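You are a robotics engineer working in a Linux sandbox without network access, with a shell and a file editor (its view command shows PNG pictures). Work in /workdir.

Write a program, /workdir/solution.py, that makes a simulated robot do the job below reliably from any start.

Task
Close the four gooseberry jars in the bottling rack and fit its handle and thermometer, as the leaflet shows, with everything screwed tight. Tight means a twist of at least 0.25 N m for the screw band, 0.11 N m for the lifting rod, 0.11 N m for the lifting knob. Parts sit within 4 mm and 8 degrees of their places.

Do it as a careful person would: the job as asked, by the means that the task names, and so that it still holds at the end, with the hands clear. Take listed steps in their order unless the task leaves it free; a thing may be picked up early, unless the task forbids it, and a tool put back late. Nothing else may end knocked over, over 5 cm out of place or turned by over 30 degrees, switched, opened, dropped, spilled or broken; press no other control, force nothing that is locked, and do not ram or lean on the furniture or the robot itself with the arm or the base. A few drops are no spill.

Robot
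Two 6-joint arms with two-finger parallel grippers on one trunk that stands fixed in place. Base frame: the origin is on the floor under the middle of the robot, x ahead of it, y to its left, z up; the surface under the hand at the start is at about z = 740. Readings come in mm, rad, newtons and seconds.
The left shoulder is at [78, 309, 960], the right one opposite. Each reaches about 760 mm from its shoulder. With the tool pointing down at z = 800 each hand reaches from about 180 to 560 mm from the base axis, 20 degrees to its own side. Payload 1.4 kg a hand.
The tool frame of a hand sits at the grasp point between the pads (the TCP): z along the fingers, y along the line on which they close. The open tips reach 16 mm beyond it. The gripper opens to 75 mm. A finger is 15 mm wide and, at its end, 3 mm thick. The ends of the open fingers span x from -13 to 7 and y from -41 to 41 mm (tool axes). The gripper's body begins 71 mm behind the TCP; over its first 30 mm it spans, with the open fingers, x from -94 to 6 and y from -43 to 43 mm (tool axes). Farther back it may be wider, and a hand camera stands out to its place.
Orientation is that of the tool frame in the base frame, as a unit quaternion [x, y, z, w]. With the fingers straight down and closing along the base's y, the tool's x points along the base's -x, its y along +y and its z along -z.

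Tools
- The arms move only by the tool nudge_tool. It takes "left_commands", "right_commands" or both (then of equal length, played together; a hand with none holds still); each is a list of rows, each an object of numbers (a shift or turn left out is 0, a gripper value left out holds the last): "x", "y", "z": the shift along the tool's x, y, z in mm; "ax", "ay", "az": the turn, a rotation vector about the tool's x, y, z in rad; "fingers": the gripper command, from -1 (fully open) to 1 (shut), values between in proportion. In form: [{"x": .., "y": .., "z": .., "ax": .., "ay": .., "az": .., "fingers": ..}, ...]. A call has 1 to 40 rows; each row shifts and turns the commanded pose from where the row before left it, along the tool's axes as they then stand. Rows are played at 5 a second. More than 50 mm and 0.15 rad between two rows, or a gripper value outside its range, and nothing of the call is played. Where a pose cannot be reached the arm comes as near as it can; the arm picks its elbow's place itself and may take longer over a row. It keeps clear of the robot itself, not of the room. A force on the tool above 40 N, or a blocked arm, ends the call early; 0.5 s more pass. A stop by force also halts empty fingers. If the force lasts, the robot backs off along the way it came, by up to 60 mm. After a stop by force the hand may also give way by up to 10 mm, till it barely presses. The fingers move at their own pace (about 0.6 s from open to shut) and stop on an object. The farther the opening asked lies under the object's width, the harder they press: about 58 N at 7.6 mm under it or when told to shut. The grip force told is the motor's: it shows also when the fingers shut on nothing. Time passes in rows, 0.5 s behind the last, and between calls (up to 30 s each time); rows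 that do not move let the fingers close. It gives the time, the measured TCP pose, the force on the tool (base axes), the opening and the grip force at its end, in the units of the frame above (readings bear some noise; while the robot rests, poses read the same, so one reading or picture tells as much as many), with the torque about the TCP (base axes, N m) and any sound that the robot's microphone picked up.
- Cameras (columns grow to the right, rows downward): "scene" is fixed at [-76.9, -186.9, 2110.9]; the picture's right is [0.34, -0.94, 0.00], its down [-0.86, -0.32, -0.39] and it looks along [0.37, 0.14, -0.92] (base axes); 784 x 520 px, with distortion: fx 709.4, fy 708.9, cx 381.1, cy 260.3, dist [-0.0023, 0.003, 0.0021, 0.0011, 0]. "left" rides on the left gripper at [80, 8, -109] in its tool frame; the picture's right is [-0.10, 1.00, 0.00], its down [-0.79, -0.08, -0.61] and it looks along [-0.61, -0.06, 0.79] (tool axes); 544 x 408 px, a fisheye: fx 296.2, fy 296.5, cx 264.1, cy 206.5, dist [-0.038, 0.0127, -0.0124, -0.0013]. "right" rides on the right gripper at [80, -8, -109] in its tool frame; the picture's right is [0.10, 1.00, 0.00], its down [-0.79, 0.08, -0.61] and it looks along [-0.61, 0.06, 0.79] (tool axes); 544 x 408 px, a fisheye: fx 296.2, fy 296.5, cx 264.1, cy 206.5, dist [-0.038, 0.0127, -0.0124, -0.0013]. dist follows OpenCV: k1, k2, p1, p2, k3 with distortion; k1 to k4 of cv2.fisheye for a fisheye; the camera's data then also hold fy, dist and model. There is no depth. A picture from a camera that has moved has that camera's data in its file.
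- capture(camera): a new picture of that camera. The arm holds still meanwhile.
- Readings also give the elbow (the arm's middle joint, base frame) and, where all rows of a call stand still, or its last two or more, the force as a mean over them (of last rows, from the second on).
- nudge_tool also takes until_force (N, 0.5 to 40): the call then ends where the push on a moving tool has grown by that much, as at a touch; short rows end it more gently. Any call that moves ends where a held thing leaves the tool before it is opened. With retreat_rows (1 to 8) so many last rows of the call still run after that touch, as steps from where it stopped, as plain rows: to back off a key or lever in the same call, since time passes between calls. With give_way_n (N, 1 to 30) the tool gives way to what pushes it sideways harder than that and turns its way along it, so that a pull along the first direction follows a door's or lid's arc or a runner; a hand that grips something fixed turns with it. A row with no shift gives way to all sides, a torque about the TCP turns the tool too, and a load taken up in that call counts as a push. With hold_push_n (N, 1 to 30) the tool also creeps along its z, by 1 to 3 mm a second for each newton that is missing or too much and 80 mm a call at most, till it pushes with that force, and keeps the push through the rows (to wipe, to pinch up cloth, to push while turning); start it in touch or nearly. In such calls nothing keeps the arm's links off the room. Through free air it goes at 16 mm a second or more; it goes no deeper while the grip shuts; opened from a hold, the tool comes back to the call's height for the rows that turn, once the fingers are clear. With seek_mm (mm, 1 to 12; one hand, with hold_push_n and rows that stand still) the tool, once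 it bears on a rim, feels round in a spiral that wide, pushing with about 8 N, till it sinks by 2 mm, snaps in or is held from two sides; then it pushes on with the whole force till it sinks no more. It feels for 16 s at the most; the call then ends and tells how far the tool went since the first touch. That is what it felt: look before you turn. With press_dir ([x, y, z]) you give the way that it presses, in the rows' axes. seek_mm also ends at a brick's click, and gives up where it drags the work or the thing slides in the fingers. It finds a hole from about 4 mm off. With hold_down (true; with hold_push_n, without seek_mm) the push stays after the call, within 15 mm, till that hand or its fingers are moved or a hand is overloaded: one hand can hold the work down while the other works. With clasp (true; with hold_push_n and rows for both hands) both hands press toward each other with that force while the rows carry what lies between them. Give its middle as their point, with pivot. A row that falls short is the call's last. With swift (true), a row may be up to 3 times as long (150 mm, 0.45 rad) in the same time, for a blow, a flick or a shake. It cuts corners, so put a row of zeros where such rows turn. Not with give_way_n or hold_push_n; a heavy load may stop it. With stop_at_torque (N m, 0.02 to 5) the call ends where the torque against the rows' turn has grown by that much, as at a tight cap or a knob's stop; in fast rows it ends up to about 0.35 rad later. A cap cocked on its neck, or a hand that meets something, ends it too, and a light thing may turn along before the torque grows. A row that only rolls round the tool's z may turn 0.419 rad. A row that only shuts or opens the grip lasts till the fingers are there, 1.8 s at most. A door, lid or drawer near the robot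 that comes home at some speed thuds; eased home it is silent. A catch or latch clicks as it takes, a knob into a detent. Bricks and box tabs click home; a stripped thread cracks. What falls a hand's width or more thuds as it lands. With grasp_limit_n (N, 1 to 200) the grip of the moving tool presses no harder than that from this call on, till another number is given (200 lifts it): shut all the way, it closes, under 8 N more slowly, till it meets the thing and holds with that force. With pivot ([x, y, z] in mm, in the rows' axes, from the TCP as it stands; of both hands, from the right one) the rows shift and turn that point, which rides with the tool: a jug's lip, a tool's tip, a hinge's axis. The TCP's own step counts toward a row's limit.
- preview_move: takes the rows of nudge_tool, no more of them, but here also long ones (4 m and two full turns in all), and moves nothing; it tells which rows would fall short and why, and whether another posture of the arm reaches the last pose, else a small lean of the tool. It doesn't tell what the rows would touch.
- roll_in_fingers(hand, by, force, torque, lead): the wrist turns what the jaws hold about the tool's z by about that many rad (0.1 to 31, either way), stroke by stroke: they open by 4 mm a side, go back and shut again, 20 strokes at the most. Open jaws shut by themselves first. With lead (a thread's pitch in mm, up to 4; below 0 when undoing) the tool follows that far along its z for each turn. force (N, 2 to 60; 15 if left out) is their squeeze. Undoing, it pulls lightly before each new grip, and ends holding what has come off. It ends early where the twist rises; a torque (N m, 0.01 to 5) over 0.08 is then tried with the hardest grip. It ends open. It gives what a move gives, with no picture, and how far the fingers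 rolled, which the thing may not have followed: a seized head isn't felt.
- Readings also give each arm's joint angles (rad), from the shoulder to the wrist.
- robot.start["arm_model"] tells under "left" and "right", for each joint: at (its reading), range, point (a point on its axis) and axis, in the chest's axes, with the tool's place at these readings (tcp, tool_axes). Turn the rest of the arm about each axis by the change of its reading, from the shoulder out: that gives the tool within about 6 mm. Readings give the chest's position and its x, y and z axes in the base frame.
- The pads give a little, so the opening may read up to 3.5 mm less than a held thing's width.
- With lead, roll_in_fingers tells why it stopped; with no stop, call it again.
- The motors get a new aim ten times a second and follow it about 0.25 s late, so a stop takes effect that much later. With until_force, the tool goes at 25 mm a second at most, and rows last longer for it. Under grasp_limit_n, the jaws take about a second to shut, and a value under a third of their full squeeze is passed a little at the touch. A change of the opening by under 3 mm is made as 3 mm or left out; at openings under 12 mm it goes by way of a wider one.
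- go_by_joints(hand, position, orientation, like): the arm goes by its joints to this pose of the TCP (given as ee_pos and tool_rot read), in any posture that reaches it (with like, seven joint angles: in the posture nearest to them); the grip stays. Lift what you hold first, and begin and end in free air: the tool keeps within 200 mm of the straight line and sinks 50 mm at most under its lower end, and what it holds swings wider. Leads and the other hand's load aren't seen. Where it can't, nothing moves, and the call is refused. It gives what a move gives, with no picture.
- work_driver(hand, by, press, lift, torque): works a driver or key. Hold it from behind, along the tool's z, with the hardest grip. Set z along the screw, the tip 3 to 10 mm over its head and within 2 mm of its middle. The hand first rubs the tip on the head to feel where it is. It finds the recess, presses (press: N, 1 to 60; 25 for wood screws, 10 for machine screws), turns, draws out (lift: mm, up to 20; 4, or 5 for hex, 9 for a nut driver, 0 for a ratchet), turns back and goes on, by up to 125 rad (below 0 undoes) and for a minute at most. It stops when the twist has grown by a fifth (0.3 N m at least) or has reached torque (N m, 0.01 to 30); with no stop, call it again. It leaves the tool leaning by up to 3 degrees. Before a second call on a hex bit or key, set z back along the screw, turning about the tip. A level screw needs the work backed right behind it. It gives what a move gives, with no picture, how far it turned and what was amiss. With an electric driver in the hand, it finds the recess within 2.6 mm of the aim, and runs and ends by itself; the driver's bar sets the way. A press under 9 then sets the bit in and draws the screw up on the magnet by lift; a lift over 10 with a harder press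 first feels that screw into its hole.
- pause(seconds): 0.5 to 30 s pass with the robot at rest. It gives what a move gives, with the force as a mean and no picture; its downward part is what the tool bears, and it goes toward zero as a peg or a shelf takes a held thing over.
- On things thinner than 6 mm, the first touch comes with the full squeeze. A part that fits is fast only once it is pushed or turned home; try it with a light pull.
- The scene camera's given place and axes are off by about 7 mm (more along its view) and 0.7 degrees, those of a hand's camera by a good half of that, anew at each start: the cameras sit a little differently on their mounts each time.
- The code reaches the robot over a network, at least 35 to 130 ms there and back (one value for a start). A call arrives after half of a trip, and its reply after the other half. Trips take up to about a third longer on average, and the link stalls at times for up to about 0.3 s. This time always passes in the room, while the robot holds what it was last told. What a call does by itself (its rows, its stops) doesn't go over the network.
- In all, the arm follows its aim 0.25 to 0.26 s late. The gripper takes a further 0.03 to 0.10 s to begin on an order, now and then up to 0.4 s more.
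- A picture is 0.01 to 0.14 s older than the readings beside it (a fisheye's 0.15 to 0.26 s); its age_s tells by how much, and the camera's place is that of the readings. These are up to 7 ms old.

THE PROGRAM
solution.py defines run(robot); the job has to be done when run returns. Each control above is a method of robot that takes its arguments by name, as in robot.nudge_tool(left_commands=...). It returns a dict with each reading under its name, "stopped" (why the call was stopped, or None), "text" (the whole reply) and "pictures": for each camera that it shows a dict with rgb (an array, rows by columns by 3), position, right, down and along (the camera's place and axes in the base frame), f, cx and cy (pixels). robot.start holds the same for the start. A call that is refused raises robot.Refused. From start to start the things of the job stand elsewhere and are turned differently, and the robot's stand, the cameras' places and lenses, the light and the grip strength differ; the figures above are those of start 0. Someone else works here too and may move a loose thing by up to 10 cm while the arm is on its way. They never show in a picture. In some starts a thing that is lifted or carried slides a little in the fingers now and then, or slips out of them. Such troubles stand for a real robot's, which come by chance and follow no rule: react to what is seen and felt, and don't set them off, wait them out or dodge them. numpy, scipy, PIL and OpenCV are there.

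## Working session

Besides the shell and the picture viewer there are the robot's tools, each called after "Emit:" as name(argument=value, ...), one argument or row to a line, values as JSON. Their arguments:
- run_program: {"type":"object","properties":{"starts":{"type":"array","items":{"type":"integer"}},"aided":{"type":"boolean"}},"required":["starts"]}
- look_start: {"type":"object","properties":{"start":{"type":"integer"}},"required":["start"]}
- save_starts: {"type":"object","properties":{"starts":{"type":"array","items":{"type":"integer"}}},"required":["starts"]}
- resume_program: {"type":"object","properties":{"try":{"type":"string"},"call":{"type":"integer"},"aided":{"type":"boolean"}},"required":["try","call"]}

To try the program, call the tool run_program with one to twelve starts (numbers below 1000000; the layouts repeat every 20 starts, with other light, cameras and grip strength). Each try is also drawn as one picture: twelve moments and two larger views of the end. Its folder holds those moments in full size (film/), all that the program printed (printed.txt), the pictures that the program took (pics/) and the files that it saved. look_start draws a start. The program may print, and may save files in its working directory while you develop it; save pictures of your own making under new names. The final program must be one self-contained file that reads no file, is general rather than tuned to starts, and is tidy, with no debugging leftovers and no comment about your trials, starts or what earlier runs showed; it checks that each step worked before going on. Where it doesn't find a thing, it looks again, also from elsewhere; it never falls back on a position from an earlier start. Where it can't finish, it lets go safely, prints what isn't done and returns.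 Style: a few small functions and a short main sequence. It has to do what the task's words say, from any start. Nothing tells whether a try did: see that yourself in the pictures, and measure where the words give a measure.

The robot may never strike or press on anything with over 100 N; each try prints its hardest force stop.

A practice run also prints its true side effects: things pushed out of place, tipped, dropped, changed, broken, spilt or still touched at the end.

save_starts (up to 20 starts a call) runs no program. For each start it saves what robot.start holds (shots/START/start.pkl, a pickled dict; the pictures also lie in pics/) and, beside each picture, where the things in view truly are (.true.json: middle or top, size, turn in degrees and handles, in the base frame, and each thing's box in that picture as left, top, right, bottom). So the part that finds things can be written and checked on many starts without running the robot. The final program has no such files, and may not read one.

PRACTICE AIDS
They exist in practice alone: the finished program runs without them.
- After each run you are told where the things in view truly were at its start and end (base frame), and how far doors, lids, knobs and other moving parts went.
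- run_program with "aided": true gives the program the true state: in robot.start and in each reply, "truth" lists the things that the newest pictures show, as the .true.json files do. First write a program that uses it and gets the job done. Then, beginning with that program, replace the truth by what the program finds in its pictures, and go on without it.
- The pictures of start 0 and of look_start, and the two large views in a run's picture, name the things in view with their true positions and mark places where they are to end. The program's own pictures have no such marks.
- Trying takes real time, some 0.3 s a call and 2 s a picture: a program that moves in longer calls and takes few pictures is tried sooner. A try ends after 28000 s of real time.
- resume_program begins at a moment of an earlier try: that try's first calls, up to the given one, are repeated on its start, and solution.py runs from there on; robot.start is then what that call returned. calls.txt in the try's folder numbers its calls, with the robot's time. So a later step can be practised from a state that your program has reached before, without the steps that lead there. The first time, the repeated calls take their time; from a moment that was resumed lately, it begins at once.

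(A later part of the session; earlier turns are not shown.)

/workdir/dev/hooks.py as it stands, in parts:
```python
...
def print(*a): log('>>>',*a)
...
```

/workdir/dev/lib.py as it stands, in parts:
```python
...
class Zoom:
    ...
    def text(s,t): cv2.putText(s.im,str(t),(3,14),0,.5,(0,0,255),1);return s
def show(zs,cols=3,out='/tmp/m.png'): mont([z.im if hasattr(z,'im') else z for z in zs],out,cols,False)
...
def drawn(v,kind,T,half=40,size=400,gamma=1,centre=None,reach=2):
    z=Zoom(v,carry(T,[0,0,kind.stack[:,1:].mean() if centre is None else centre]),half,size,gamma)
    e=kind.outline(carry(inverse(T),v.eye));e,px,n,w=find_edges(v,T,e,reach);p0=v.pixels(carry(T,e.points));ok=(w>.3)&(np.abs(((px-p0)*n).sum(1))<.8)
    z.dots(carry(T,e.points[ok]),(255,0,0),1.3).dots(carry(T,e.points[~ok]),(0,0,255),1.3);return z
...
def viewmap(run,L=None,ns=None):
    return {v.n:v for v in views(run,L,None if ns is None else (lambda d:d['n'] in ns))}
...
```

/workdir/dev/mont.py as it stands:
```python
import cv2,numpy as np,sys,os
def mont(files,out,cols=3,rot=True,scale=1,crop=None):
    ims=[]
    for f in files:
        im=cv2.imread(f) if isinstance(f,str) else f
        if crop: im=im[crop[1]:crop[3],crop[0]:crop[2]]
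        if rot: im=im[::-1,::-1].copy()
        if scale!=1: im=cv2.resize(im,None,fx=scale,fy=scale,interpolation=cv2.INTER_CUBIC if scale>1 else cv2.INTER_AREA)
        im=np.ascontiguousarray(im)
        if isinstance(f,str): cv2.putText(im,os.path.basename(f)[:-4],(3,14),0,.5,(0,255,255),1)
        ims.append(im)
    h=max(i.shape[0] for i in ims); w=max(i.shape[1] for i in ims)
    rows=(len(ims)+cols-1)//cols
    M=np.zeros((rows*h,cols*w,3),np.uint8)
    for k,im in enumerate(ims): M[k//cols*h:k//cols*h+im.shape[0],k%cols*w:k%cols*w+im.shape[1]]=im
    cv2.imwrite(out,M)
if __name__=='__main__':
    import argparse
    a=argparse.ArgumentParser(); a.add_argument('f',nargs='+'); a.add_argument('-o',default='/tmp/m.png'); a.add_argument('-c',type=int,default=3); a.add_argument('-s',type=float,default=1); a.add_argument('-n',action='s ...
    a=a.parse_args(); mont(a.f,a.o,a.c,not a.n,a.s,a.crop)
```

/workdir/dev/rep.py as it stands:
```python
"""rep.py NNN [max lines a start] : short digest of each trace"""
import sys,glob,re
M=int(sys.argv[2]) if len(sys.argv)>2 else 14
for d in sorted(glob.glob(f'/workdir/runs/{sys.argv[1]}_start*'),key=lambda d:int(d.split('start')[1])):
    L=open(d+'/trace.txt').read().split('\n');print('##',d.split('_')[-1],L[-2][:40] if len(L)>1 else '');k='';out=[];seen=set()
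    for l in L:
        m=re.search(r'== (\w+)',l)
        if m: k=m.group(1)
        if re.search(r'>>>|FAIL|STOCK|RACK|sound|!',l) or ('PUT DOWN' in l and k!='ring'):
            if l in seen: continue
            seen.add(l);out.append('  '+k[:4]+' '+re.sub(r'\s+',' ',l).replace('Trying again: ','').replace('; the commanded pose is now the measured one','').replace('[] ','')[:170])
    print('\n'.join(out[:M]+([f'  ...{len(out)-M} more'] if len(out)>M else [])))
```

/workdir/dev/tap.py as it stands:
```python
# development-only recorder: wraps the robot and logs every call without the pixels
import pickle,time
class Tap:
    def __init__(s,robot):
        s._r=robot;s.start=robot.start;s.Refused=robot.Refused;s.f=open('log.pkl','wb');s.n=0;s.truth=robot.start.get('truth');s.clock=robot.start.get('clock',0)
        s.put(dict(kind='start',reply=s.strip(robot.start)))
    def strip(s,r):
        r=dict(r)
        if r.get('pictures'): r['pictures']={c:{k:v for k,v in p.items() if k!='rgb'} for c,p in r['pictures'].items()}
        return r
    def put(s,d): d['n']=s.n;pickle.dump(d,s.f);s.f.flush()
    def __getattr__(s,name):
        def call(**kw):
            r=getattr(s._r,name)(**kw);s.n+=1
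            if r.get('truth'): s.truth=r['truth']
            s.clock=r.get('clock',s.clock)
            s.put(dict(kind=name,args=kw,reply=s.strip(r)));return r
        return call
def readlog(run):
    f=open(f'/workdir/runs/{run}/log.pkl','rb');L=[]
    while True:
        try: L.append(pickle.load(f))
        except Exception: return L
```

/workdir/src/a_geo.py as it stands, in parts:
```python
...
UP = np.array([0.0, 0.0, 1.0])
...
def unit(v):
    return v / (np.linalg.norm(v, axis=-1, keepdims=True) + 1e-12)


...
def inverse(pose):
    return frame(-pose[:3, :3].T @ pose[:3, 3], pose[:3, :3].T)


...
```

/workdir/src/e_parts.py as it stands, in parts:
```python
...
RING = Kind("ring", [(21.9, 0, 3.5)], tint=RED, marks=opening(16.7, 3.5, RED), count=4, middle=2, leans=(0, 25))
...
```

Emit:
run_program(
  starts=[40,41,43,45,48,49,53,54,55,57],
  aided=true,
)

```text
start 40: the program ran to its end; ended at 703 s after 409 calls; force stops 0; side effects: none; picture: runs/054_start40/film.png
truly, at the start (base frame, mm): bottling rack middle [437.0, -76.0, 765.0], turned -94.0 degrees; gooseberry jar middle [324.0, -470.0, 776.0], turned 68.0 degrees; rubber ring middle [285.0, 85.0, 764.0], turned -90.0 degrees; glass lid middle [255.0, 27.0, 752.0], turned 80.0 degrees; gooseberry jar middle [611.0, -277.0, 776.0], turned 149.0 degrees; rubber ring middle [360.0, 85.0, 764.0], turned -90.0 degrees; glass lid middle [360.0, 160.0, 761.0], turned -90.0 degrees; gooseberry jar middle [527.0, -476.0, 776.0], turned 65.0 degrees; rubber ring middle [435.0, 85.0, 764.0], turned -90.0 degrees; glass lid middle [435.0, 160.0, 761.0], turned -90.0 degrees; gooseberry jar middle [249.0, -190.0, 776.0], turned -98.0 degrees; rubber ring middle [510.0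, 85.0, 764.0], turned -90.0 degrees; glass lid middle [380.0, 293.0, 752.0], turned -110.0 degrees; bottling thermometer middle [510.0, 235.0, 821.0], turned -90.0 degrees; screw band middle [257.0, -346.0, 760.0], turned -45.0 degrees; screw band middle [360.0, -383.0, 760.0], turned -90.0 degrees
truly, at the end (base frame, mm): bottling rack middle [437.0, -76.0, 765.0], turned -94.0 degrees; gooseberry jar middle [482.0, -126.0, 784.0], turned 146.0 degrees; rubber ring middle [484.0, -124.0, 821.0], turned -107.0 degrees; glass lid middle [255.0, 27.0, 752.0], turned 80.0 degrees; gooseberry jar middle [393.0, -27.0, 784.0], turned -154.0 degrees; rubber ring middle [492.0, -22.0, 820.0], turned -66.0 degrees; glass lid middle [360.0, 160.0, 761.0], turned -90.0 degrees; gooseberry jar middle [488.0, -32.0, 784.0], turned 146.0 degrees; rubber ring middle [392.0, -118.0, 821.0], turned -96.0 degrees; glass lid middle [435.0, 160.0, 761.0], turned -90.0 degrees; gooseberry jar middle [388.0, -120.0, 784.0], turned -154.0 degrees; rubber ring middle [441.0, -50.0, 765.0], turned -155.0 degrees; bottling thermometer middle [510.0, 235.0, 821.0], turned -90.0 degrees; screw band middle [257.0, -346.0, 760.0], turned -45.0 degrees; screw band middle [360.0, -383.0, 760.0], turned -90.0 degrees; screw band middle [440.0, -383.0, 760.0], turned -90.0 degrees

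start 41: the program ran to its end; ended at 678 s after 392 calls; force stops 0; side effects: none; picture: runs/054_start41/film.png
truly, at the start (base frame, mm): bottling rack middle [434.0, -58.0, 765.0], turned -98.0 degrees; gooseberry jar middle [262.0, -171.0, 782.0], turned -166.0 degrees; rubber ring middle [285.0, 135.0, 764.0], turned -90.0 degrees; glass lid middle [318.0, 343.0, 752.0], turned 130.0 degrees; gooseberry jar middle [353.0, -240.0, 786.0], turned -104.0 degrees; rubber ring middle [360.0, 135.0, 764.0], turned -90.0 degrees; glass lid middle [360.0, 210.0, 761.0], turned -90.0 degrees; gooseberry jar middle [433.0, -239.0, 786.0], turned -70.0 degrees; rubber ring middle [435.0, 135.0, 764.0], turned -90.0 degrees; glass lid middle [435.0, 210.0, 761.0], turned -90.0 degrees; gooseberry jar middle [599.0, -204.0, 776.0], turned -85.0 degrees; rubber ring middle [510.0, 135.0, 764.0], turned -90.0 degrees; glass lid middle [568.0, 129.0, 752.0], turned 2.0 degrees; bottling thermometer middle [510.0, 285.0, 821.0], turned -90.0 degrees; screw band middle [244.0, -272.0, 760.0], turned -175.0 degrees; screw band middle [353.0, -336.0, 760.0], turned -90.0 degrees
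truly, at the end (base frame, mm): bottling rack middle [434.0, -58.0, 765.0], turned -98.0 degrees; gooseberry jar middle [487.0, -18.0, 784.0], turned -157.0 degrees; rubber ring middle [480.0, -108.0, 821.0], turned 153.0 degrees; glass lid middle [318.0, 343.0, 752.0], turned 130.0 degrees; gooseberry jar middle [382.0, -98.0, 784.0], turned -98.0 degrees; rubber ring middle [487.0, -17.0, 820.0], turned -98.0 degrees; glass lid middle [360.0, 210.0, 761.0], turned -90.0 degrees; gooseberry jar middle [475.0, -111.0, 784.0], turned -39.0 degrees; rubber ring middle [395.0, 0.0, 821.0], turned -112.0 degrees; glass lid middle [435.0, 210.0, 761.0], turned -90.0 degrees; gooseberry jar middle [393.0, -5.0, 784.0], turned -39.0 degrees; rubber ring middle [386.0, -98.0, 821.0], turned -136.0 degrees; glass lid middle [569.0, 130.0, 752.0], turned 1.0 degrees; bottling thermometer middle [510.0, 286.0, 821.0], turned -90.0 degrees; screw band middle [244.0, -272.0, 760.0], turned -175.0 degrees; screw band middle [353.0, -336.0, 760.0], turned -90.0 degrees

start 43: the program ran to its end; ended at 645 s after 387 calls; force stops 0; side effects: none; picture: runs/054_start43/film.png
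truly, at the start (base frame, mm): bottling rack middle [470.0, -125.0, 765.0], turned -92.0 degrees; gooseberry jar middle [302.0, -300.0, 786.0], turned 66.0 degrees; rubber ring middle [335.0, 35.0, 764.0], turned -90.0 degrees; glass lid middle [598.0, 103.0, 761.0], turned 141.0 degrees; gooseberry jar middle [310.0, -195.0, 776.0], turned -134.0 degrees; rubber ring middle [410.0, 35.0, 764.0], turned -90.0 degrees; glass lid middle [410.0, 110.0, 761.0], turned -90.0 degrees; gooseberry jar middle [299.0, -416.0, 786.0], turned -8.0 degrees; rubber ring middle [485.0, 35.0, 764.0], turned -90.0 degrees; glass lid middle [485.0, 110.0, 761.0], turned -90.0 degrees; gooseberry jar middle [316.0, -523.0, 776.0], turned -48.0 degrees; rubber ring middle [560.0, 35.0, 764.0], turned -90.0 degrees; glass lid middle [548.0, 244.0, 754.0], turned -95.0 degrees; bottling thermometer middle [560.0, 185.0, 821.0], turned -90.0 degrees; screw band middle [389.0, -355.0, 760.0], turned -147.0 degrees; screw band middle [410.0, -433.0, 760.0], turned -90.0 degrees
truly, at the end (base frame, mm): bottling rack middle [470.0, -125.0, 765.0], turned -92.0 degrees; gooseberry jar middle [514.0, -173.0, 784.0], turned 147.0 degrees; rubber ring middle [516.0, -170.0, 821.0], turned -106.0 degrees; glass lid middle [599.0, 103.0, 761.0], turned 141.0 degrees; gooseberry jar middle [421.0, -170.0, 784.0], turned -154.0 degrees; rubber ring middle [522.0, -80.0, 821.0], turned -107.0 degrees; glass lid middle [411.0, 110.0, 761.0], turned -90.0 degrees; gooseberry jar middle [425.0, -77.0, 784.0], turned 28.0 degrees; rubber ring middle [424.0, -170.0, 821.0], turned -117.0 degrees; glass lid middle [486.0, 110.0, 761.0], turned -90.0 degrees; gooseberry jar middle [520.0, -80.0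, 784.0], turned 28.0 degrees; rubber ring middle [426.0, -70.0, 821.0], turned -85.0 degrees; glass lid middle [547.0, 245.0, 754.0], turned -94.0 degrees; bottling thermometer middle [561.0, 185.0, 821.0], turned -90.0 degrees; screw band middle [389.0, -355.0, 760.0], turned -147.0 degrees; screw band middle [410.0, -433.0, 760.0], turned -90.0 degrees

start 45: the program ran to its end; ended at 718 s after 432 calls; force stops 0; side effects: none; picture: runs/054_start45/film.png
truly, at the start (base frame, mm): bottling rack middle [461.0, -135.0, 765.0], turned -88.0 degrees; gooseberry jar middle [330.0, -337.0, 786.0], turned -82.0 degrees; rubber ring middle [335.0, 35.0, 764.0], turned -90.0 degrees; glass lid middle [512.0, 253.0, 751.0], turned 22.0 degrees; gooseberry jar middle [305.0, -124.0, 776.0], turned -68.0 degrees; rubber ring middle [410.0, 35.0, 764.0], turned -90.0 degrees; glass lid middle [410.0, 110.0, 761.0], turned -90.0 degrees; gooseberry jar middle [514.0, -294.0, 786.0], turned 71.0 degrees; rubber ring middle [485.0, 35.0, 764.0], turned -90.0 degrees; glass lid middle [485.0, 110.0, 761.0], turned -90.0 degrees; gooseberry jar middle [648.0, -309.0, 776.0], turned -10.0 degrees; rubber ring middle [560.0, 35.0, 764.0], turned -90.0 degrees; glass lid middle [603.0, -35.0, 751.0], turned -167.0 degrees; bottling thermometer middle [560.0, 185.0, 821.0], turned -90.0 degrees; screw band middle [329.0, -514.0, 750.0], turned 116.0 degrees; screw band middle [410.0, -433.0, 760.0], turned -90.0 degrees
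truly, at the end (base frame, mm): bottling rack middle [461.0, -135.0, 765.0], turned -88.0 degrees; gooseberry jar middle [506.0, -86.0, 784.0], turned -29.0 degrees; rubber ring middle [510.0, -181.0, 820.0], turned -144.0 degrees; glass lid middle [512.0, 253.0, 751.0], turned 22.0 degrees; gooseberry jar middle [416.0, -183.0, 784.0], turned -88.0 degrees; rubber ring middle [509.0, -82.0, 821.0], turned -80.0 degrees; glass lid middle [411.0, 108.0, 761.0], turned -90.0 degrees; gooseberry jar middle [510.0, -181.0, 784.0], turned 152.0 degrees; rubber ring middle [418.0, -182.0, 821.0], turned -106.0 degrees; glass lid middle [486.0, 109.0, 761.0], turned -90.0 degrees; gooseberry jar middle [413.0, -91.0, 784.0], turned -29.0 degrees; rubber ring middle [417.0, -85.0, 821.0], turned -136.0 degrees; glass lid middle [603.0, -35.0, 751.0], turned -167.0 degrees; bottling thermometer middle [561.0, 184.0, 821.0], turned -90.0 degrees; screw band middle [329.0, -514.0, 750.0], turned 116.0 degrees; screw band middle [410.0, -433.0, 760.0], turned -90.0 degrees

start 48: the program ran to its end; ended at 704 s after 394 calls; force stops 0; side effects: none; picture: runs/054_start48/film.png
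truly, at the start (base frame, mm): bottling rack middle [432.0, -98.0, 765.0], turned -89.0 degrees; gooseberry jar middle [384.0, -282.0, 786.0], turned -96.0 degrees; rubber ring middle [285.0, 85.0, 764.0], turned -90.0 degrees; glass lid middle [453.0, 244.0, 761.0], turned 148.0 degrees; gooseberry jar middle [468.0, -476.0, 776.0], turned 79.0 degrees; rubber ring middle [360.0, 85.0, 764.0], turned -90.0 degrees; glass lid middle [360.0, 160.0, 761.0], turned -90.0 degrees; gooseberry jar middle [274.0, -167.0, 776.0], turned 7.0 degrees; rubber ring middle [435.0, 85.0, 764.0], turned -90.0 degrees; glass lid middle [435.0, 160.0, 761.0], turned -90.0 degrees; gooseberry jar middle [586.0, -275.0, 781.0], turned -118.0 degrees; rubber ring middle [510.0, 85.0, 764.0], turned -90.0 degrees; glass lid middle [441.0, 316.0, 751.0], turned 85.0 degrees; bottling thermometer middle [510.0, 235.0, 821.0], turned -90.0 degrees; screw band middle [294.0, -461.0, 750.0], turned 43.0 degrees; screw band middle [360.0, -381.0, 760.0], turned -90.0 degrees
truly, at the end (base frame, mm): bottling rack middle [432.0, -98.0, 765.0], turned -89.0 degrees; gooseberry jar middle [481.0, -144.0, 784.0], turned -29.0 degrees; rubber ring middle [486.0, -142.0, 821.0], turned -127.0 degrees; glass lid middle [453.0, 243.0, 761.0], turned 149.0 degrees; gooseberry jar middle [480.0, -51.0, 784.0], turned 151.0 degrees; rubber ring middle [486.0, -48.0, 821.0], turned -96.0 degrees; glass lid middle [360.0, 159.0, 761.0], turned -90.0 degrees; gooseberry jar middle [386.0, -147.0, 784.0], turned -29.0 degrees; rubber ring middle [439.0, 76.0, 764.0], turned -51.0 degrees; glass lid middle [435.0, 159.0, 761.0], turned -90.0 degrees; gooseberry jar middle [384.0, -52.0, 784.0],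 turned -30.0 degrees; rubber ring middle [388.0, -53.0, 821.0], turned -37.0 degrees; glass lid middle [441.0, 316.0, 751.0], turned 85.0 degrees; bottling thermometer middle [510.0, 235.0, 821.0], turned -90.0 degrees; screw band middle [294.0, -461.0, 750.0], turned 43.0 degrees; screw band middle [360.0, -381.0, 760.0], turned -90.0 degrees

start 49: the program ran to its end; ended at 651 s after 382 calls; force stops 0; side effects: none; picture: runs/054_start49/film.png
truly, at the start (base frame, mm): bottling rack middle [440.0, 59.0, 765.0], turned -103.0 degrees; gooseberry jar middle [494.0, -106.0, 786.0], turned 134.0 degrees; rubber ring middle [335.0, 235.0, 764.0], turned -90.0 degrees; glass lid middle [313.0, 443.0, 755.0], turned -100.0 degrees; gooseberry jar middle [605.0, -59.0, 776.0], turned -102.0 degrees; rubber ring middle [410.0, 235.0, 764.0], turned -90.0 degrees; glass lid middle [410.0, 310.0, 761.0], turned -90.0 degrees; gooseberry jar middle [624.0, -149.0, 782.0], turned -136.0 degrees; rubber ring middle [485.0, 235.0, 764.0], turned -90.0 degrees; glass lid middle [485.0, 310.0, 761.0], turned -90.0 degrees; gooseberry jar middle [499.0, -314.0, 780.0], turned 121.0 degrees; rubber ring middle [560.0, 235.0, 764.0], turned -90.0 degrees; glass lid middle [544.0, 481.0, 751.0], turned 104.0 degrees; bottling thermometer middle [560.0, 385.0, 821.0], turned -90.0 degrees; screw band middle [315.0, -247.0, 760.0], turned 148.0 degrees; screw band middle [410.0, -233.0, 760.0], turned -90.0 degrees
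truly, at the end (base frame, mm): bottling rack middle [440.0, 59.0, 765.0], turned -103.0 degrees; gooseberry jar middle [475.0, 2.0, 784.0], turned 136.0 degrees; rubber ring middle [405.0, 115.0, 820.0], turned -163.0 degrees; glass lid middle [313.0, 442.0, 755.0], turned -102.0 degrees; gooseberry jar middle [405.0, 114.0, 784.0], turned -103.0 degrees; rubber ring middle [387.0, 24.0, 821.0], turned -123.0 degrees; glass lid middle [411.0, 309.0, 761.0], turned -89.0 degrees; gooseberry jar middle [497.0, 94.0, 784.0], turned -162.0 degrees; rubber ring middle [479.0, 10.0, 820.0], turned -138.0 degrees; glass lid middle [486.0, 309.0, 761.0], turned -89.0 degrees; gooseberry jar middle [384.0, 23.0, 784.0], turned -164.0 degrees; rubber ring middle [498.0, 92.0, 821.0], turned -173.0 degrees; glass lid middle [544.0, 481.0, 751.0], turned 104.0 degrees; bottling thermometer middle [560.0, 385.0, 821.0], turned -89.0 degrees; screw band middle [314.0, -247.0, 760.0], turned 148.0 degrees; screw band middle [409.0, -234.0, 760.0], turned -90.0 degrees

start 53: the program ran to its end; ended at 1040 s after 646 calls; force stops 0; side effects: none; picture: runs/054_start53/film.png
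truly, at the start (base frame, mm): bottling rack middle [458.0, -62.0, 765.0], turned -90.0 degrees; gooseberry jar middle [375.0, -257.0, 786.0], turned -99.0 degrees; rubber ring middle [335.0, 135.0, 764.0], turned -90.0 degrees; glass lid middle [281.0, 301.0, 752.0], turned -100.0 degrees; gooseberry jar middle [584.0, -226.0, 786.0], turned -9.0 degrees; rubber ring middle [410.0, 135.0, 764.0], turned -90.0 degrees; glass lid middle [410.0, 210.0, 761.0], turned -90.0 degrees; gooseberry jar middle [604.0, -128.0, 776.0], turned 164.0 degrees; rubber ring middle [485.0, 135.0, 764.0], turned -90.0 degrees; glass lid middle [485.0, 210.0, 761.0], turned -90.0 degrees; gooseberry jar middle [299.0, -162.0, 776.0], turned 87.0 degrees; rubber ring middle [560.0, 135.0, 764.0], turned -90.0 degrees; glass lid middle [500.0, 377.0, 751.0], turned -165.0 degrees; bottling thermometer middle [560.0, 285.0, 821.0], turned -90.0 degrees; screw band middle [386.0, -421.0, 750.0], turned 176.0 degrees; screw band middle [410.0, -333.0, 760.0], turned -90.0 degrees
truly, at the end (base frame, mm): bottling rack middle [458.0, -62.0, 765.0], turned -90.0 degrees; gooseberry jar middle [505.0, -108.0, 784.0], turned -30.0 degrees; rubber ring middle [505.0, -108.0, 820.0], turned -128.0 degrees; glass lid middle [281.0, 300.0, 752.0], turned -101.0 degrees; gooseberry jar middle [505.0, -14.0, 784.0], turned 30.0 degrees; rubber ring middle [506.0, -12.0, 821.0], turned -83.0 degrees; glass lid middle [410.0, 209.0, 761.0], turned -90.0 degrees; gooseberry jar middle [495.0, -180.0, 774.0], turned -90.0 degrees; rubber ring middle [485.0, 134.0, 764.0], turned -90.0 degrees; glass lid middle [485.0, 209.0, 761.0], turned -90.0 degrees; gooseberry jar middle [410.0, -109.0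, 784.0], turned 29.0 degrees; rubber ring middle [411.0, -107.0, 821.0], turned -133.0 degrees; glass lid middle [500.0, 377.0, 751.0], turned -165.0 degrees; bottling thermometer middle [560.0, 284.0, 821.0], turned -90.0 degrees; screw band middle [386.0, -421.0, 750.0], turned 176.0 degrees; screw band middle [410.0, -333.0, 760.0], turned -90.0 degrees

start 54: the program ran to its end; ended at 658 s after 402 calls; force stops 0; side effects: none; picture: runs/054_start54/film.png
truly, at the start (base frame, mm): bottling rack middle [536.0, -171.0, 765.0], turned -87.0 degrees; gooseberry jar middle [419.0, -378.0, 786.0], turned -46.0 degrees; rubber ring middle [385.0, -15.0, 764.0], turned -90.0 degrees; glass lid middle [390.0, 192.0, 755.0], turned 163.0 degrees; gooseberry jar middle [370.0, -186.0, 776.0], turned -176.0 degrees; rubber ring middle [460.0, -15.0, 764.0], turned -90.0 degrees; glass lid middle [460.0, 60.0, 761.0], turned -90.0 degrees; gooseberry jar middle [552.0, -407.0, 786.0], turned 178.0 degrees; rubber ring middle [535.0, -15.0, 764.0], turned -90.0 degrees; glass lid middle [535.0, 60.0, 761.0], turned -90.0 degrees; gooseberry jar middle [636.0, -351.0, 786.0], turned -45.0 degrees; rubber ring middle [610.0, -15.0, 764.0], turned -90.0 degrees; glass lid middle [513.0, 213.0, 751.0], turned 94.0 degrees; bottling thermometer middle [610.0, 135.0, 821.0], turned -90.0 degrees; screw band middle [376.0, -544.0, 757.0], turned -152.0 degrees; screw band middle [460.0, -483.0, 760.0], turned -90.0 degrees
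truly, at the end (base frame, mm): bottling rack middle [536.0, -171.0, 765.0], turned -87.0 degrees; gooseberry jar middle [585.0, -214.0, 784.0], turned 33.0 degrees; rubber ring middle [579.0, -118.0, 821.0], turned -117.0 degrees; glass lid middle [391.0, 192.0, 755.0], turned 164.0 degrees; gooseberry jar middle [491.0, -220.0, 784.0], turned 151.0 degrees; rubber ring middle [585.0, -213.0, 820.0], turned -95.0 degrees; glass lid middle [462.0, 59.0, 761.0], turned -90.0 degrees; gooseberry jar middle [581.0, -122.0, 784.0], turned -146.0 degrees; rubber ring middle [493.0, -221.0, 821.0], turned -166.0 degrees; glass lid middle [537.0, 60.0, 761.0], turned -90.0 degrees; gooseberry jar middle [486.0, -127.0, 784.0], turned -27.0 degrees; rubber ring middle [488.0, -125.0, 821.0], turned -151.0 degrees; glass lid middle [513.0, 213.0, 751.0], turned 94.0 degrees; bottling thermometer middle [611.0, 135.0, 821.0], turned -90.0 degrees; screw band middle [376.0, -544.0, 757.0], turned -152.0 degrees; screw band middle [460.0, -483.0, 760.0], turned -90.0 degrees

start 55: the program ran to its end; ended at 776 s after 470 calls; force stops 0; side effects: none; picture: runs/054_start55/film.png
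truly, at the start (base frame, mm): bottling rack middle [519.0, 62.0, 765.0], turned -101.0 degrees; gooseberry jar middle [451.0, -124.0, 786.0], turned -41.0 degrees; rubber ring middle [384.0, 254.0, 764.0], turned -87.0 degrees; glass lid middle [394.0, 378.0, 761.0], turned -4.0 degrees; gooseberry jar middle [558.0, -155.0, 786.0], turned 107.0 degrees; rubber ring middle [459.0, 258.0, 764.0], turned -87.0 degrees; glass lid middle [455.0, 333.0, 761.0], turned -87.0 degrees; gooseberry jar middle [646.0, -73.0, 783.0], turned 177.0 degrees; rubber ring middle [534.0, 262.0, 764.0], turned -87.0 degrees; glass lid middle [530.0, 337.0, 761.0], turned -87.0 degrees; gooseberry jar middle [549.0, -314.0, 776.0], turned 133.0 degrees; rubber ring middle [609.0, 265.0, 764.0], turned -87.0 degrees; glass lid middle [662.0, 363.0, 752.0], turned -76.0 degrees; bottling thermometer middle [602.0, 415.0, 821.0], turned -87.0 degrees; screw band middle [360.0, -308.0, 756.0], turned 165.0 degrees; screw band middle [463.0, -239.0, 760.0], turned -86.0 degrees
truly, at the end (base frame, mm): bottling rack middle [519.0, 62.0, 765.0], turned -101.0 degrees; gooseberry jar middle [574.0, 100.0, 784.0], turned -40.0 degrees; rubber ring middle [557.0, 7.0, 820.0], turned -125.0 degrees; glass lid middle [394.0, 380.0, 761.0], turned -3.0 degrees; gooseberry jar middle [465.0, 25.0, 784.0], turned 139.0 degrees; rubber ring middle [576.0, 99.0, 821.0], turned -81.0 degrees; glass lid middle [457.0, 335.0, 761.0], turned -91.0 degrees; gooseberry jar middle [481.0, 117.0, 784.0], turned -161.0 degrees; rubber ring middle [464.0, 26.0, 820.0], turned -135.0 degrees; glass lid middle [531.0, 341.0, 761.0], turned -86.0 degrees; gooseberry jar middle [556.0, 6.0, 784.0], turned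 -160.0 degrees; rubber ring middle [485.0, 117.0, 821.0], turned -153.0 degrees; glass lid middle [663.0, 365.0, 752.0], turned -81.0 degrees; bottling thermometer middle [601.0, 420.0, 821.0], turned -78.0 degrees; screw band middle [360.0, -308.0, 756.0], turned 165.0 degrees; screw band middle [463.0, -239.0, 760.0], turned -86.0 degrees

start 57: the program ran to its end; ended at 688 s after 412 calls; force stops 0; side effects: none; picture: runs/054_start57/film.png
truly, at the start (base frame, mm): bottling rack middle [394.0, 22.0, 765.0], turned -89.0 degrees; gooseberry jar middle [256.0, -375.0, 776.0], turned 160.0 degrees; rubber ring middle [285.0, 185.0, 764.0], turned -90.0 degrees; glass lid middle [251.0, 1.0, 751.0], turned 3.0 degrees; gooseberry jar middle [551.0, -88.0, 776.0], turned -90.0 degrees; rubber ring middle [360.0, 185.0, 764.0], turned -90.0 degrees; glass lid middle [360.0, 260.0, 761.0], turned -90.0 degrees; gooseberry jar middle [601.0, -336.0, 776.0], turned -56.0 degrees; rubber ring middle [435.0, 185.0, 764.0], turned -90.0 degrees; glass lid middle [435.0, 260.0, 761.0], turned -90.0 degrees; gooseberry jar middle [491.0, -365.0, 776.0], turned 117.0 degrees; rubber ring middle [510.0, 185.0, 764.0], turned -90.0 degrees; glass lid middle [601.0, 374.0, 751.0], turned 52.0 degrees; bottling thermometer middle [510.0, 335.0, 821.0], turned -90.0 degrees; screw band middle [273.0, -118.0, 756.0], turned -115.0 degrees; screw band middle [360.0, -283.0, 760.0], turned -90.0 degrees
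truly, at the end (base frame, mm): bottling rack middle [394.0, 22.0, 765.0], turned -89.0 degrees; gooseberry jar middle [349.0, -25.0, 784.0], turned -149.0 degrees; rubber ring middle [447.0, 72.0, 821.0], turned 81.0 degrees; glass lid middle [251.0, 1.0, 751.0], turned 3.0 degrees; gooseberry jar middle [346.0, 69.0, 784.0], turned -29.0 degrees; rubber ring middle [346.0, 67.0, 821.0], turned -118.0 degrees; glass lid middle [360.0, 260.0, 761.0], turned -90.0 degrees; gooseberry jar middle [441.0, 70.0, 784.0], turned 30.0 degrees; rubber ring middle [445.0, -24.0, 821.0], turned -112.0 degrees; glass lid middle [435.0, 260.0, 761.0], turned -90.0 degrees; gooseberry jar middle [442.0, -23.0, 784.0], turned -149.0 degrees; rubber ring middle [349.0, -26.0, 820.0], turned -132.0 degrees; glass lid middle [601.0, 374.0, 751.0], turned 52.0 degrees; bottling thermometer middle [511.0, 334.0, 821.0], turned -90.0 degrees; screw band middle [273.0, -118.0, 756.0], turned -115.0 degrees; screw band middle [360.0, -283.0, 760.0], turned -90.0 degrees
```

```bash
cd /workdir && python dev/rep.py 054 12; grep -h "load w.*truth" runs/054_start*/trace.txt | awk '$5<8' | grep -v "^$" | sed 's/  */ /g' | cut -c1-170 | head -12
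```

```text
## start40  409   703 end cpu 123
  ring  364 634 ! left stopped in row 12 (left hand): the arm was blocked [398.1 6.1 864.2]
  ring  364 634 >>> the left hand was stopped on its way.
  ring  398 686 RACK found [ 0.1 -0.7 -0.1][-0. 0. -0.1] [np.float64(0.48), np.float64(0.33), np.float64(0.59), np.float64(0.11)]
  rod  408 698 >>> All done.
## start41  392   678 end cpu 127
  jar  111 236 RACK found [0.6 0.3 0. ][0. 0. 0.1] [np.float64(0.89), np.float64(0.34), np.float64(0.37), np.float64(0.54)]
  jar  167 309 RACK found [-0.4 -0.3 0.1][-0. 0. -0.2] [np.float64(0.98), np.float64(0.45), np.float64(0.74), np.float64(0.92)]
  ring  196 366 ! left stopped in row 8 (left hand): the held thing left the tool [290.3 58.7 794.3]
  ring  196 366 >>> the left hand was stopped on its way.
  ring  238 441 >>> the fingers did not get the ring.
  rod  391 674 >>> All done.
## start43  387   645 end cpu 122
  ring  317 543 >>> the ring does not seem to sit right.
  ring  321 549 RACK found [-0.6 0.8 0. ][-0. 0. 0.1] [np.float64(0.95), np.float64(0.46), np.float64(0.48), np.float64(0.72)]
  ring  325 556 >>> no hand can take the ring.
  ring  329 562 RACK found [0.3 0.4 0. ][ 0. 0. -0.] [np.float64(0.98), np.float64(0.39), np.float64(0.23), np.float64(0.76)]
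  rod  386 642 >>> All done.
## start45  432   718 end cpu 126
    59 124 ! right None ["right hand out of reach, approached as far as the arm can: row 14 (row 14: the arm would meet the robot's body; short by 3.0 mm and 0.052 rad)"] [ 
  ring  228 401 >>> the ring does not seem to sit right.
  ring  232 407 RACK found [-0.1 -0.1 -0.1][ 0. 0. -0.] [np.float64(0.99), np.float64(0.41), np.float64(0.42), np.float64(0.95)]
  ring  236 414 >>> no hand can take the ring.
  ring  240 420 RACK found [-0. -0.2 0.1][-0. 0. 0.] [np.float64(0.98), np.float64(0.44), np.float64(0.41), np.float64(0.95)]
  ring  244 427 >>> no hand can take the ring.
  ring  248 433 RACK found [-0.1 0.3 -0. ][ 0. 0. -0.] [np.float64(0.99), np.float64(0.42), np.float64(0.38), np.float64(0.96)]
  ring  264 455 >>> the fingers did not get the ring.
  ring  268 461 RACK found [ 0.2 -0.2 -0. ][-0. -0. -0.1] [np.float64(1.0), np.float64(0.32), np.float64(0.41), np.float64(0.96)]
  rod  431 714 >>> All done.
## start48  394   704 end cpu 140
    63 130 ! right None ["right hand out of reach, approached as far as the arm can: row 14 (row 14: the arm would meet the robot's body; short by 5.0 mm and 0.122 rad)"] [ 
  ring  296 540 >>> the fingers did not get the ring.
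  ring  300 550 >>> no hand can take the ring.
  ring  304 557 >>> no hand can take the ring.
  ring  308 564 >>> no hand can take the ring.
  ring  312 570 >>> no hand can take the ring.
  ring  316 577 >>> no hand can take the ring.
  ring  320 584 >>> no hand can take the ring.
  ring  324 590 >>> no hand can take the ring.
  ring  328 597 >>> no hand can take the ring.
  ring  332 603 >>> no hand can take the ring.
  ring  336 610 >>> no hand can take the ring.
  ...3 more
## start49  382   651 end cpu 116
  rod  381 647 >>> All done.
## start53  646  1040 end cpu 194
  jar  165 304 ! right stopped in row 6 (right hand): the held thing left the tool [ 570.8 -120.4 897. ]
  jar  165 304 >>> the right hand was stopped on its way.
  jar  169 309 inspect FAIL jar [ 573.7 -119.5 781.2] [-0.01, array([ 550.4, -124.5, 787.1]), 83] 
  jar  169 309 >>> the jar is not where it was.
  jar  203 349 STOCK jar(535,-161,82)
  jar  225 403 PUT DOWN jar [ 460.5 -239.9 785.5] lean 0
  jar  242 426 ! right stopped in row 6 (right hand): the held thing left the tool [ 463.5 -243.6 906. ]
  jar  242 426 >>> the right hand was stopped on its way.
  jar  244 428 >>> the jar has slipped.
  jar  248 434 inspect FAIL jar [ 540.5 -240. 780.2] [0.0, array([ 543.3, -254.5, 759.1]), 84] 
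  jar  248 434 >>> the jar is not where it was.
  jar  282 473 STOCK jar(481,-191,21)
  ...21 more
## start54  402   658 end cpu 118
  jar  162 298 RACK found [0.3 0. 0.1][0. 0. 0.] [np.float64(1.0), np.float64(0.43), np.float64(0.38), np.float64(0.97)]
  ring  219 386 RACK found [ 0.4 0.5 -0.1][-0. -0. 0.4] [np.float64(0.99), np.float64(0.5), np.float64(0.3), np.float64(0.7)]
  ring  229 398 >>> the ring does not seem to sit right.
  ring  233 404 RACK found [-0.1 -2.2 -0.1][-0. 0. -0.9] [np.float64(1.0), np.float64(0.46), np.float64(0.55), np.float64(0.53)]
  ring  237 409 >>> no hand can take the ring.
  ring  241 416 RACK found [0.2 2. 0.2][0. 0. 0.8] [np.float64(1.0), np.float64(0.64), np.float64(0.49), np.float64(0.77)]
  rod  401 654 >>> All done.
## start55  470   776 end cpu 119
  jar  153 285 >>> the jar does not go in.
  jar  162 299 PUT DOWN jar [421. -59.3 774.8] lean 0
  ring  321 543 >>> the fingers did not get the ring.
  rod  469 772 >>> All done.
## start57  412   688 end cpu 130
    30 64 ! left None ["left hand out of reach, approached as far as the arm can: row 15 (row 15: the arm would meet the robot's body; short by 5.0 mm and 0.105 rad)"] [214.
  ring  238 425 >>> the fingers did not get the ring.
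  ring  358 612 >>> the fingers did not get the ring.
  rod  411 684 >>> All done.
 181 345 load w 5.8 pad [ 1.6 11.4 26.1] [ 0.1 0.1 -0. ][ 0. -0.1 -0. ] share 0.36 truth[282.0, 89.0, 774.0]767.0 y-96.0 t9
 185 351 load w 5.4 pad [ 1.8 11.4 27.8] [0.2 0. 1.7][0. 0.1 0. ] share 0.19 truth[278.0, -122.0, 774.0]765.0 y-118.0 t15
 205 378 load w 4.8 pad [ 2.2 -19.3 15.7] [-0.8 -0. -0.5][ 0. 0. -0.] share 0.19 truth[280.0, -119.0, 742.0]740.0 y-112.0 t0
 209 383 load w 4.8 pad [ 1.7 -19.3 15.6] [-0.5 0.1 -0.2][-0. -0.1 0. ] share 0.33 truth[482.0, -127.0, 855.0]852.0 y-107.0 t2
 230 419 load w 5.8 pad [ -0. -11.3 26.3] [-0.1 -0. -0.1][ 0. -0. 0.] share 0.09 truth[362.0, 83.0, 777.0]769.0 y-90.0 t12
 234 426 load w 5.8 pad [ 0. -11.3 28.8] [ 0. -0. 2.5][ 0. 0. -0.] share 0.14 truth[318.0, -187.0, 783.0]775.0 y-90.0 t11
 255 454 load w 3.4 pad [ 6.3 -19.3 16.2] [-0.4 -0. -0.2][ 0. -0.2 -0. ] share 0.13 truth[321.0, -185.0, 742.0]740.0 y-83.0 t0
 259 459 load w 3.4 pad [ 6.1 -19.3 16.2] [-0.2 0.1 -0.1][ 0. -0.3 -0. ] share 0.12 truth[494.0, -29.0, 855.0]853.0 y-71.0 t1
 281 500 load w 5.8 pad [ 0.6 -11.3 26.6] [0.3 0. 0.2][ 0. 0. -0.] share 0.16 truth[431.0, 82.0, 776.0]771.0 y-88.0 t5
 285 506 load w 5.8 pad [ 1. -11.4 26.7] [ 0.4 -0.1 0.1][ 0. -0.1 0. ] share 0.18 truth[298.0, -47.0, 782.0]777.0 y-73.0 t6
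 307 539 load w 5.4 pad [ 2.8 -19.4 15.2] [-0.3 -0.1 -0.2][-0. 0. 0.] share 0.08 truth[301.0, -43.0, 742.0]740.0 y-62.0 t0
 311 544 load w 5.4 pad [ 2.7 -19.4 15.3] [-0.1 -0. 0.1][-0. 0.2 0. ] share 0.13 truth[393.0, -118.0, 855.0]853.0 y-95.0 t1
```

```bash
cd /workdir && cat > /tmp/a.py <<'E'
from lib import *
for r in sorted(glob.glob('/workdir/runs/049_*')+glob.glob('/workdir/runs/054_*')):
    r=os.path.basename(r);L=readlog(r);out=[]
    caps={d['n']:d['reply'].get('truth') for d in L if d['kind']=='capture'}
    N=[d for d in L if d['kind']=='note']
    for i,d in enumerate(N):
        if d['what']=='refine' and d['part']=='ring' and d['by']=='check_seated':
            T=caps[d['views'][-1]];p=d['pose'][:3,3]
            near=lambda k:min([t for t in T if k in t['name']] or [None],key=lambda t:0 if t is None else np.hypot(*(np.array(t['centre'][:2])-p[:2])))
            R,J=near('ring'),near('jar');aim=[x for x in N[:i] if x['what']=='aim'][-1];ld=[x for x in N[:i] if x['what']=='load'][-1]
            way=unit((ld['pose']@inverse(ld['held']))[:3,1]*[1,1,0]);e=np.array(R['centre'])-J['centre']
            Tl=caps[ld['views'][0]];Rl=min([t for t in Tl if 'ring' in t['name']],key=lambda t:np.linalg.norm(np.array(t['centre'])-ld['pose'][:3,3]))
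            el=np.array(Rl['centre'])-ld['pose'][:3,3]-(np.array(J['centre'])-aim['pose'][:3,3])
            out.append(f"{d['views'][-1]}: err y{e@way:.0f} x{e@np.cross(UP,way):.0f} z{R['centre'][2]:.1f} t{R['tilt']} seen {np.hypot(*(p-aim['pose'][:3,3])[:2]):.1f} sc {d['score']:.2f} heldErr y{el@way:.0f} x{el@np.cross(UP,way):.0f}")
    print(r,*out,sep='\n   ')
E
dev/py /tmp/a.py
```

```text
049_start0
   212: err y-0 x-4 z821.0 t6 seen 0.9 sc 0.16 heldErr y1 x-2
   259: err y1 x-3 z821.0 t5 seen 1.3 sc 0.20 heldErr y-0 x-1
   309: err y-1 x-1 z821.0 t5 seen 1.2 sc 0.25 heldErr y-0 x1
049_start12
   248: err y-1 x-1 z820.0 t0 seen 0.4 sc 0.43 heldErr y0 x-1
   292: err y-0 x-5 z821.0 t6 seen 2.2 sc 0.25 heldErr y0 x-3
   340: err y-3 x-4 z821.0 t6 seen 1.3 sc 0.20 heldErr y0 x-4
   382: err y-2 x-2 z821.0 t5 seen 2.3 sc 0.32 heldErr y-2 x-2
049_start15
   372: err y1 x-4 z821.0 t6 seen 0.4 sc 0.16 heldErr y-1 x-4
   523: err y1 x0 z820.0 t0 seen 0.9 sc 0.06 heldErr y-4 x1
   565: err y-4 x0 z821.0 t6 seen 1.7 sc 0.25 heldErr y-3 x1
   788: err y1 x-0 z820.0 t0 seen 1.8 sc 0.32 heldErr y0 x-2
049_start2
   567: err y-1 x-4 z821.0 t5 seen 1.3 sc 0.21 heldErr y0 x-2
   610: err y-1 x-6 z821.0 t8 seen 2.6 sc 0.23 heldErr y0 x-3
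   656: err y-1 x-7 z821.0 t11 seen 0.7 sc 0.14 heldErr y0 x-6
049_start3
   267: err y-0 x-1 z820.0 t0 seen 0.9 sc 0.44 heldErr y-0 x-1
   346: err y2 x-3 z821.0 t6 seen 0.7 sc 0.21 heldErr y0 x-1
   391: err y4 x-3 z821.0 t8 seen 1.3 sc 0.16 heldErr y0 x0
   434: err y3 x-2 z821.0 t6 seen 1.6 sc 0.22 heldErr y0 x-1
049_start6
   218: err y-1 x-6 z821.0 t9 seen 1.0 sc 0.18 heldErr y-2 x-5
   260: err y0 x-4 z821.0 t6 seen 2.7 sc 0.28 heldErr y-1 x-3
   302: err y1 x-6 z821.0 t8 seen 2.7 sc 0.24 heldErr y-1 x-4
   346: err y2 x-7 z821.0 t9 seen 1.4 sc 0.17 heldErr y-0 x-5
049_start7
   279: err y-3 x1 z821.0 t5 seen 2.4 sc 0.46 heldErr y-3 x-1
   320: err y-1 x0 z820.0 t0 seen 1.8 sc 0.26 heldErr y-1 x0
   363: err y-2 x-2 z821.0 t5 seen 1.0 sc 0.42 heldErr y-3 x-3
   404: err y0 x-1 z820.0 t0 seen 0.3 sc 0.40 heldErr y-0 x-2
049_start9
   321: err y0 x-4 z821.0 t5 seen 2.1 sc 0.33 heldErr y1 x-2
   362: err y1 x0 z820.0 t0 seen 1.3 sc 0.41 heldErr y-1 x0
   406: err y2 x-5 z821.0 t9 seen 1.7 sc 0.16 heldErr y-0 x-5
   470: err y-1 x-0 z820.0 t180 seen 0.8 sc 0.31 heldErr y-1 x-1
054_start40
   217: err y-1 x-3 z821.0 t5 seen 1.3 sc 0.24 heldErr y0 x-1
   267: err y6 x-9 z820.0 t17 seen 1.0 sc 0.10 heldErr y1 x-2
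   319: err y-0 x-4 z821.0 t6 seen 2.4 sc 0.26 heldErr y0 x-4
   408: err y14 x-51 z765.0 t135 seen 1.1 sc 0.11 heldErr y1 x-5
054_start41
   222: err y1 x-6 z821.0 t8 seen 2.1 sc 0.14 heldErr y-0 x-4
   288: err y1 x-1 z820.0 t0 seen 0.7 sc 0.03 heldErr y1 x-15
   338: err y3 x-3 z821.0 t6 seen 1.3 sc 0.14 heldErr y-0 x-2
   391: err y1 x-5 z821.0 t7 seen 1.4 sc 0.19 heldErr y0 x-4
054_start43
   217: err y0 x-4 z821.0 t5 seen 1.5 sc 0.22 heldErr y0 x-2
   266: err y-1 x-2 z821.0 t5 seen 1.3 sc 0.32 heldErr y0 x1
   317: err y-1 x-3 z821.0 t5 seen 1.9 sc 0.45 heldErr y0 x-3
   386: err y3 x-6 z821.0 t10 seen 1.8 sc 0.20 heldErr y3 x-6
054_start45
   228: err y3 x-3 z821.0 t5 seen 2.7 sc 0.42 heldErr y0 x-2
   323: err y2 x-5 z821.0 t6 seen 1.1 sc 0.17 heldErr y0 x-2
   374: err y0 x-2 z821.0 t5 seen 2.6 sc 0.40 heldErr y-0 x-2
   431: err y4 x-6 z821.0 t10 seen 1.6 sc 0.19 heldErr y1 x-5
054_start48
   226: err y1 x-5 z821.0 t8 seen 1.3 sc 0.16 heldErr y-0 x-4
   280: err y-1 x-7 z821.0 t10 seen 1.1 sc 0.12 heldErr y1 x-5
   393: err y1 x-4 z821.0 t6 seen 1.3 sc 0.28 heldErr y-1 x-2
054_start49
   228: err y4 x-8 z820.0 t14 seen 0.4 sc 0.15 heldErr y1 x-4
   279: err y-1 x-2 z821.0 t5 seen 0.9 sc 0.29 heldErr y0 x-0
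   330: err y-2 x-3 z821.0 t5 seen 0.9 sc 0.19 heldErr y-0 x-3
   381: err y1 x0 z820.0 t0 seen 0.7 sc 0.38 heldErr y0 x2
054_start53
   528: err y0 x0 z820.0 t0 seen 1.3 sc 0.44 heldErr y1 x1
   587: err y-0 x-2 z821.0 t5 seen 0.7 sc 0.15 heldErr y2 x0
   645: err y2 x1 z821.0 t5 seen 3.7 sc 0.37 heldErr y0 x-1
054_start54
   229: err y1 x-1 z820.0 t0 seen 0.1 sc -0.03 heldErr y5 x6
   299: err y4 x-2 z821.0 t6 seen 0.9 sc 0.04 heldErr y8 x9
   350: err y-1 x-2 z821.0 t5 seen 2.1 sc 0.45 heldErr y-1 x-2
   401: err y1 x-3 z821.0 t5 seen 2.9 sc 0.36 heldErr y2 x-3
054_start55
   302: err y0 x-1 z820.0 t0 seen 0.2 sc 0.28 heldErr y0 x-2
   372: err y-0 x-2 z821.0 t5 seen 0.5 sc 0.25 heldErr y-1 x-2
   421: err y1 x1 z820.0 t0 seen 1.8 sc 0.44 heldErr y0 x1
   469: err y2 x-4 z821.0 t6 seen 1.1 sc 0.13 heldErr y0 x-3
054_start57
   222: err y1 x-3 z821.0 t6 seen 1.5 sc 0.42 heldErr y-3 x-3
   292: err y3 x-6 z821.0 t9 seen 1.8 sc 0.16 heldErr y-0 x-3
   343: err y-1 x-1 z820.0 t0 seen 1.1 sc 0.44 heldErr y-2 x-2
   411: err y-2 x-1 z821.0 t4 seen 1.4 sc 0.38 heldErr y-0 x-1
```

```bash
cd /workdir && cat > /tmp/a.py <<'E'
from lib import *
Z=[]
for r,n in [('054_start40',267),('054_start48',280),('054_start49',228),('054_start54',229)]:
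    L=readlog(r);N=[d for d in L if d['kind']=='note' and d['n']<=n]
    ld=[x for x in N if x['what']=='load'][-2:];cs=N[-1] if N[-1]['what']=='refine' else [x for x in N if x['what']=='refine'][-1]
    V=viewmap(r,L,[d['views'][-1] for d in ld+[cs]])
    for d in ld+[cs]:
        v=V[d['views'][-1]];Z.append(drawn(v,RING,d['pose'],42,330).text(f"{r[4:]} {v.n}"))
show(Z,3)
E
dev/py /tmp/a.py
```

```text
(no output)
```

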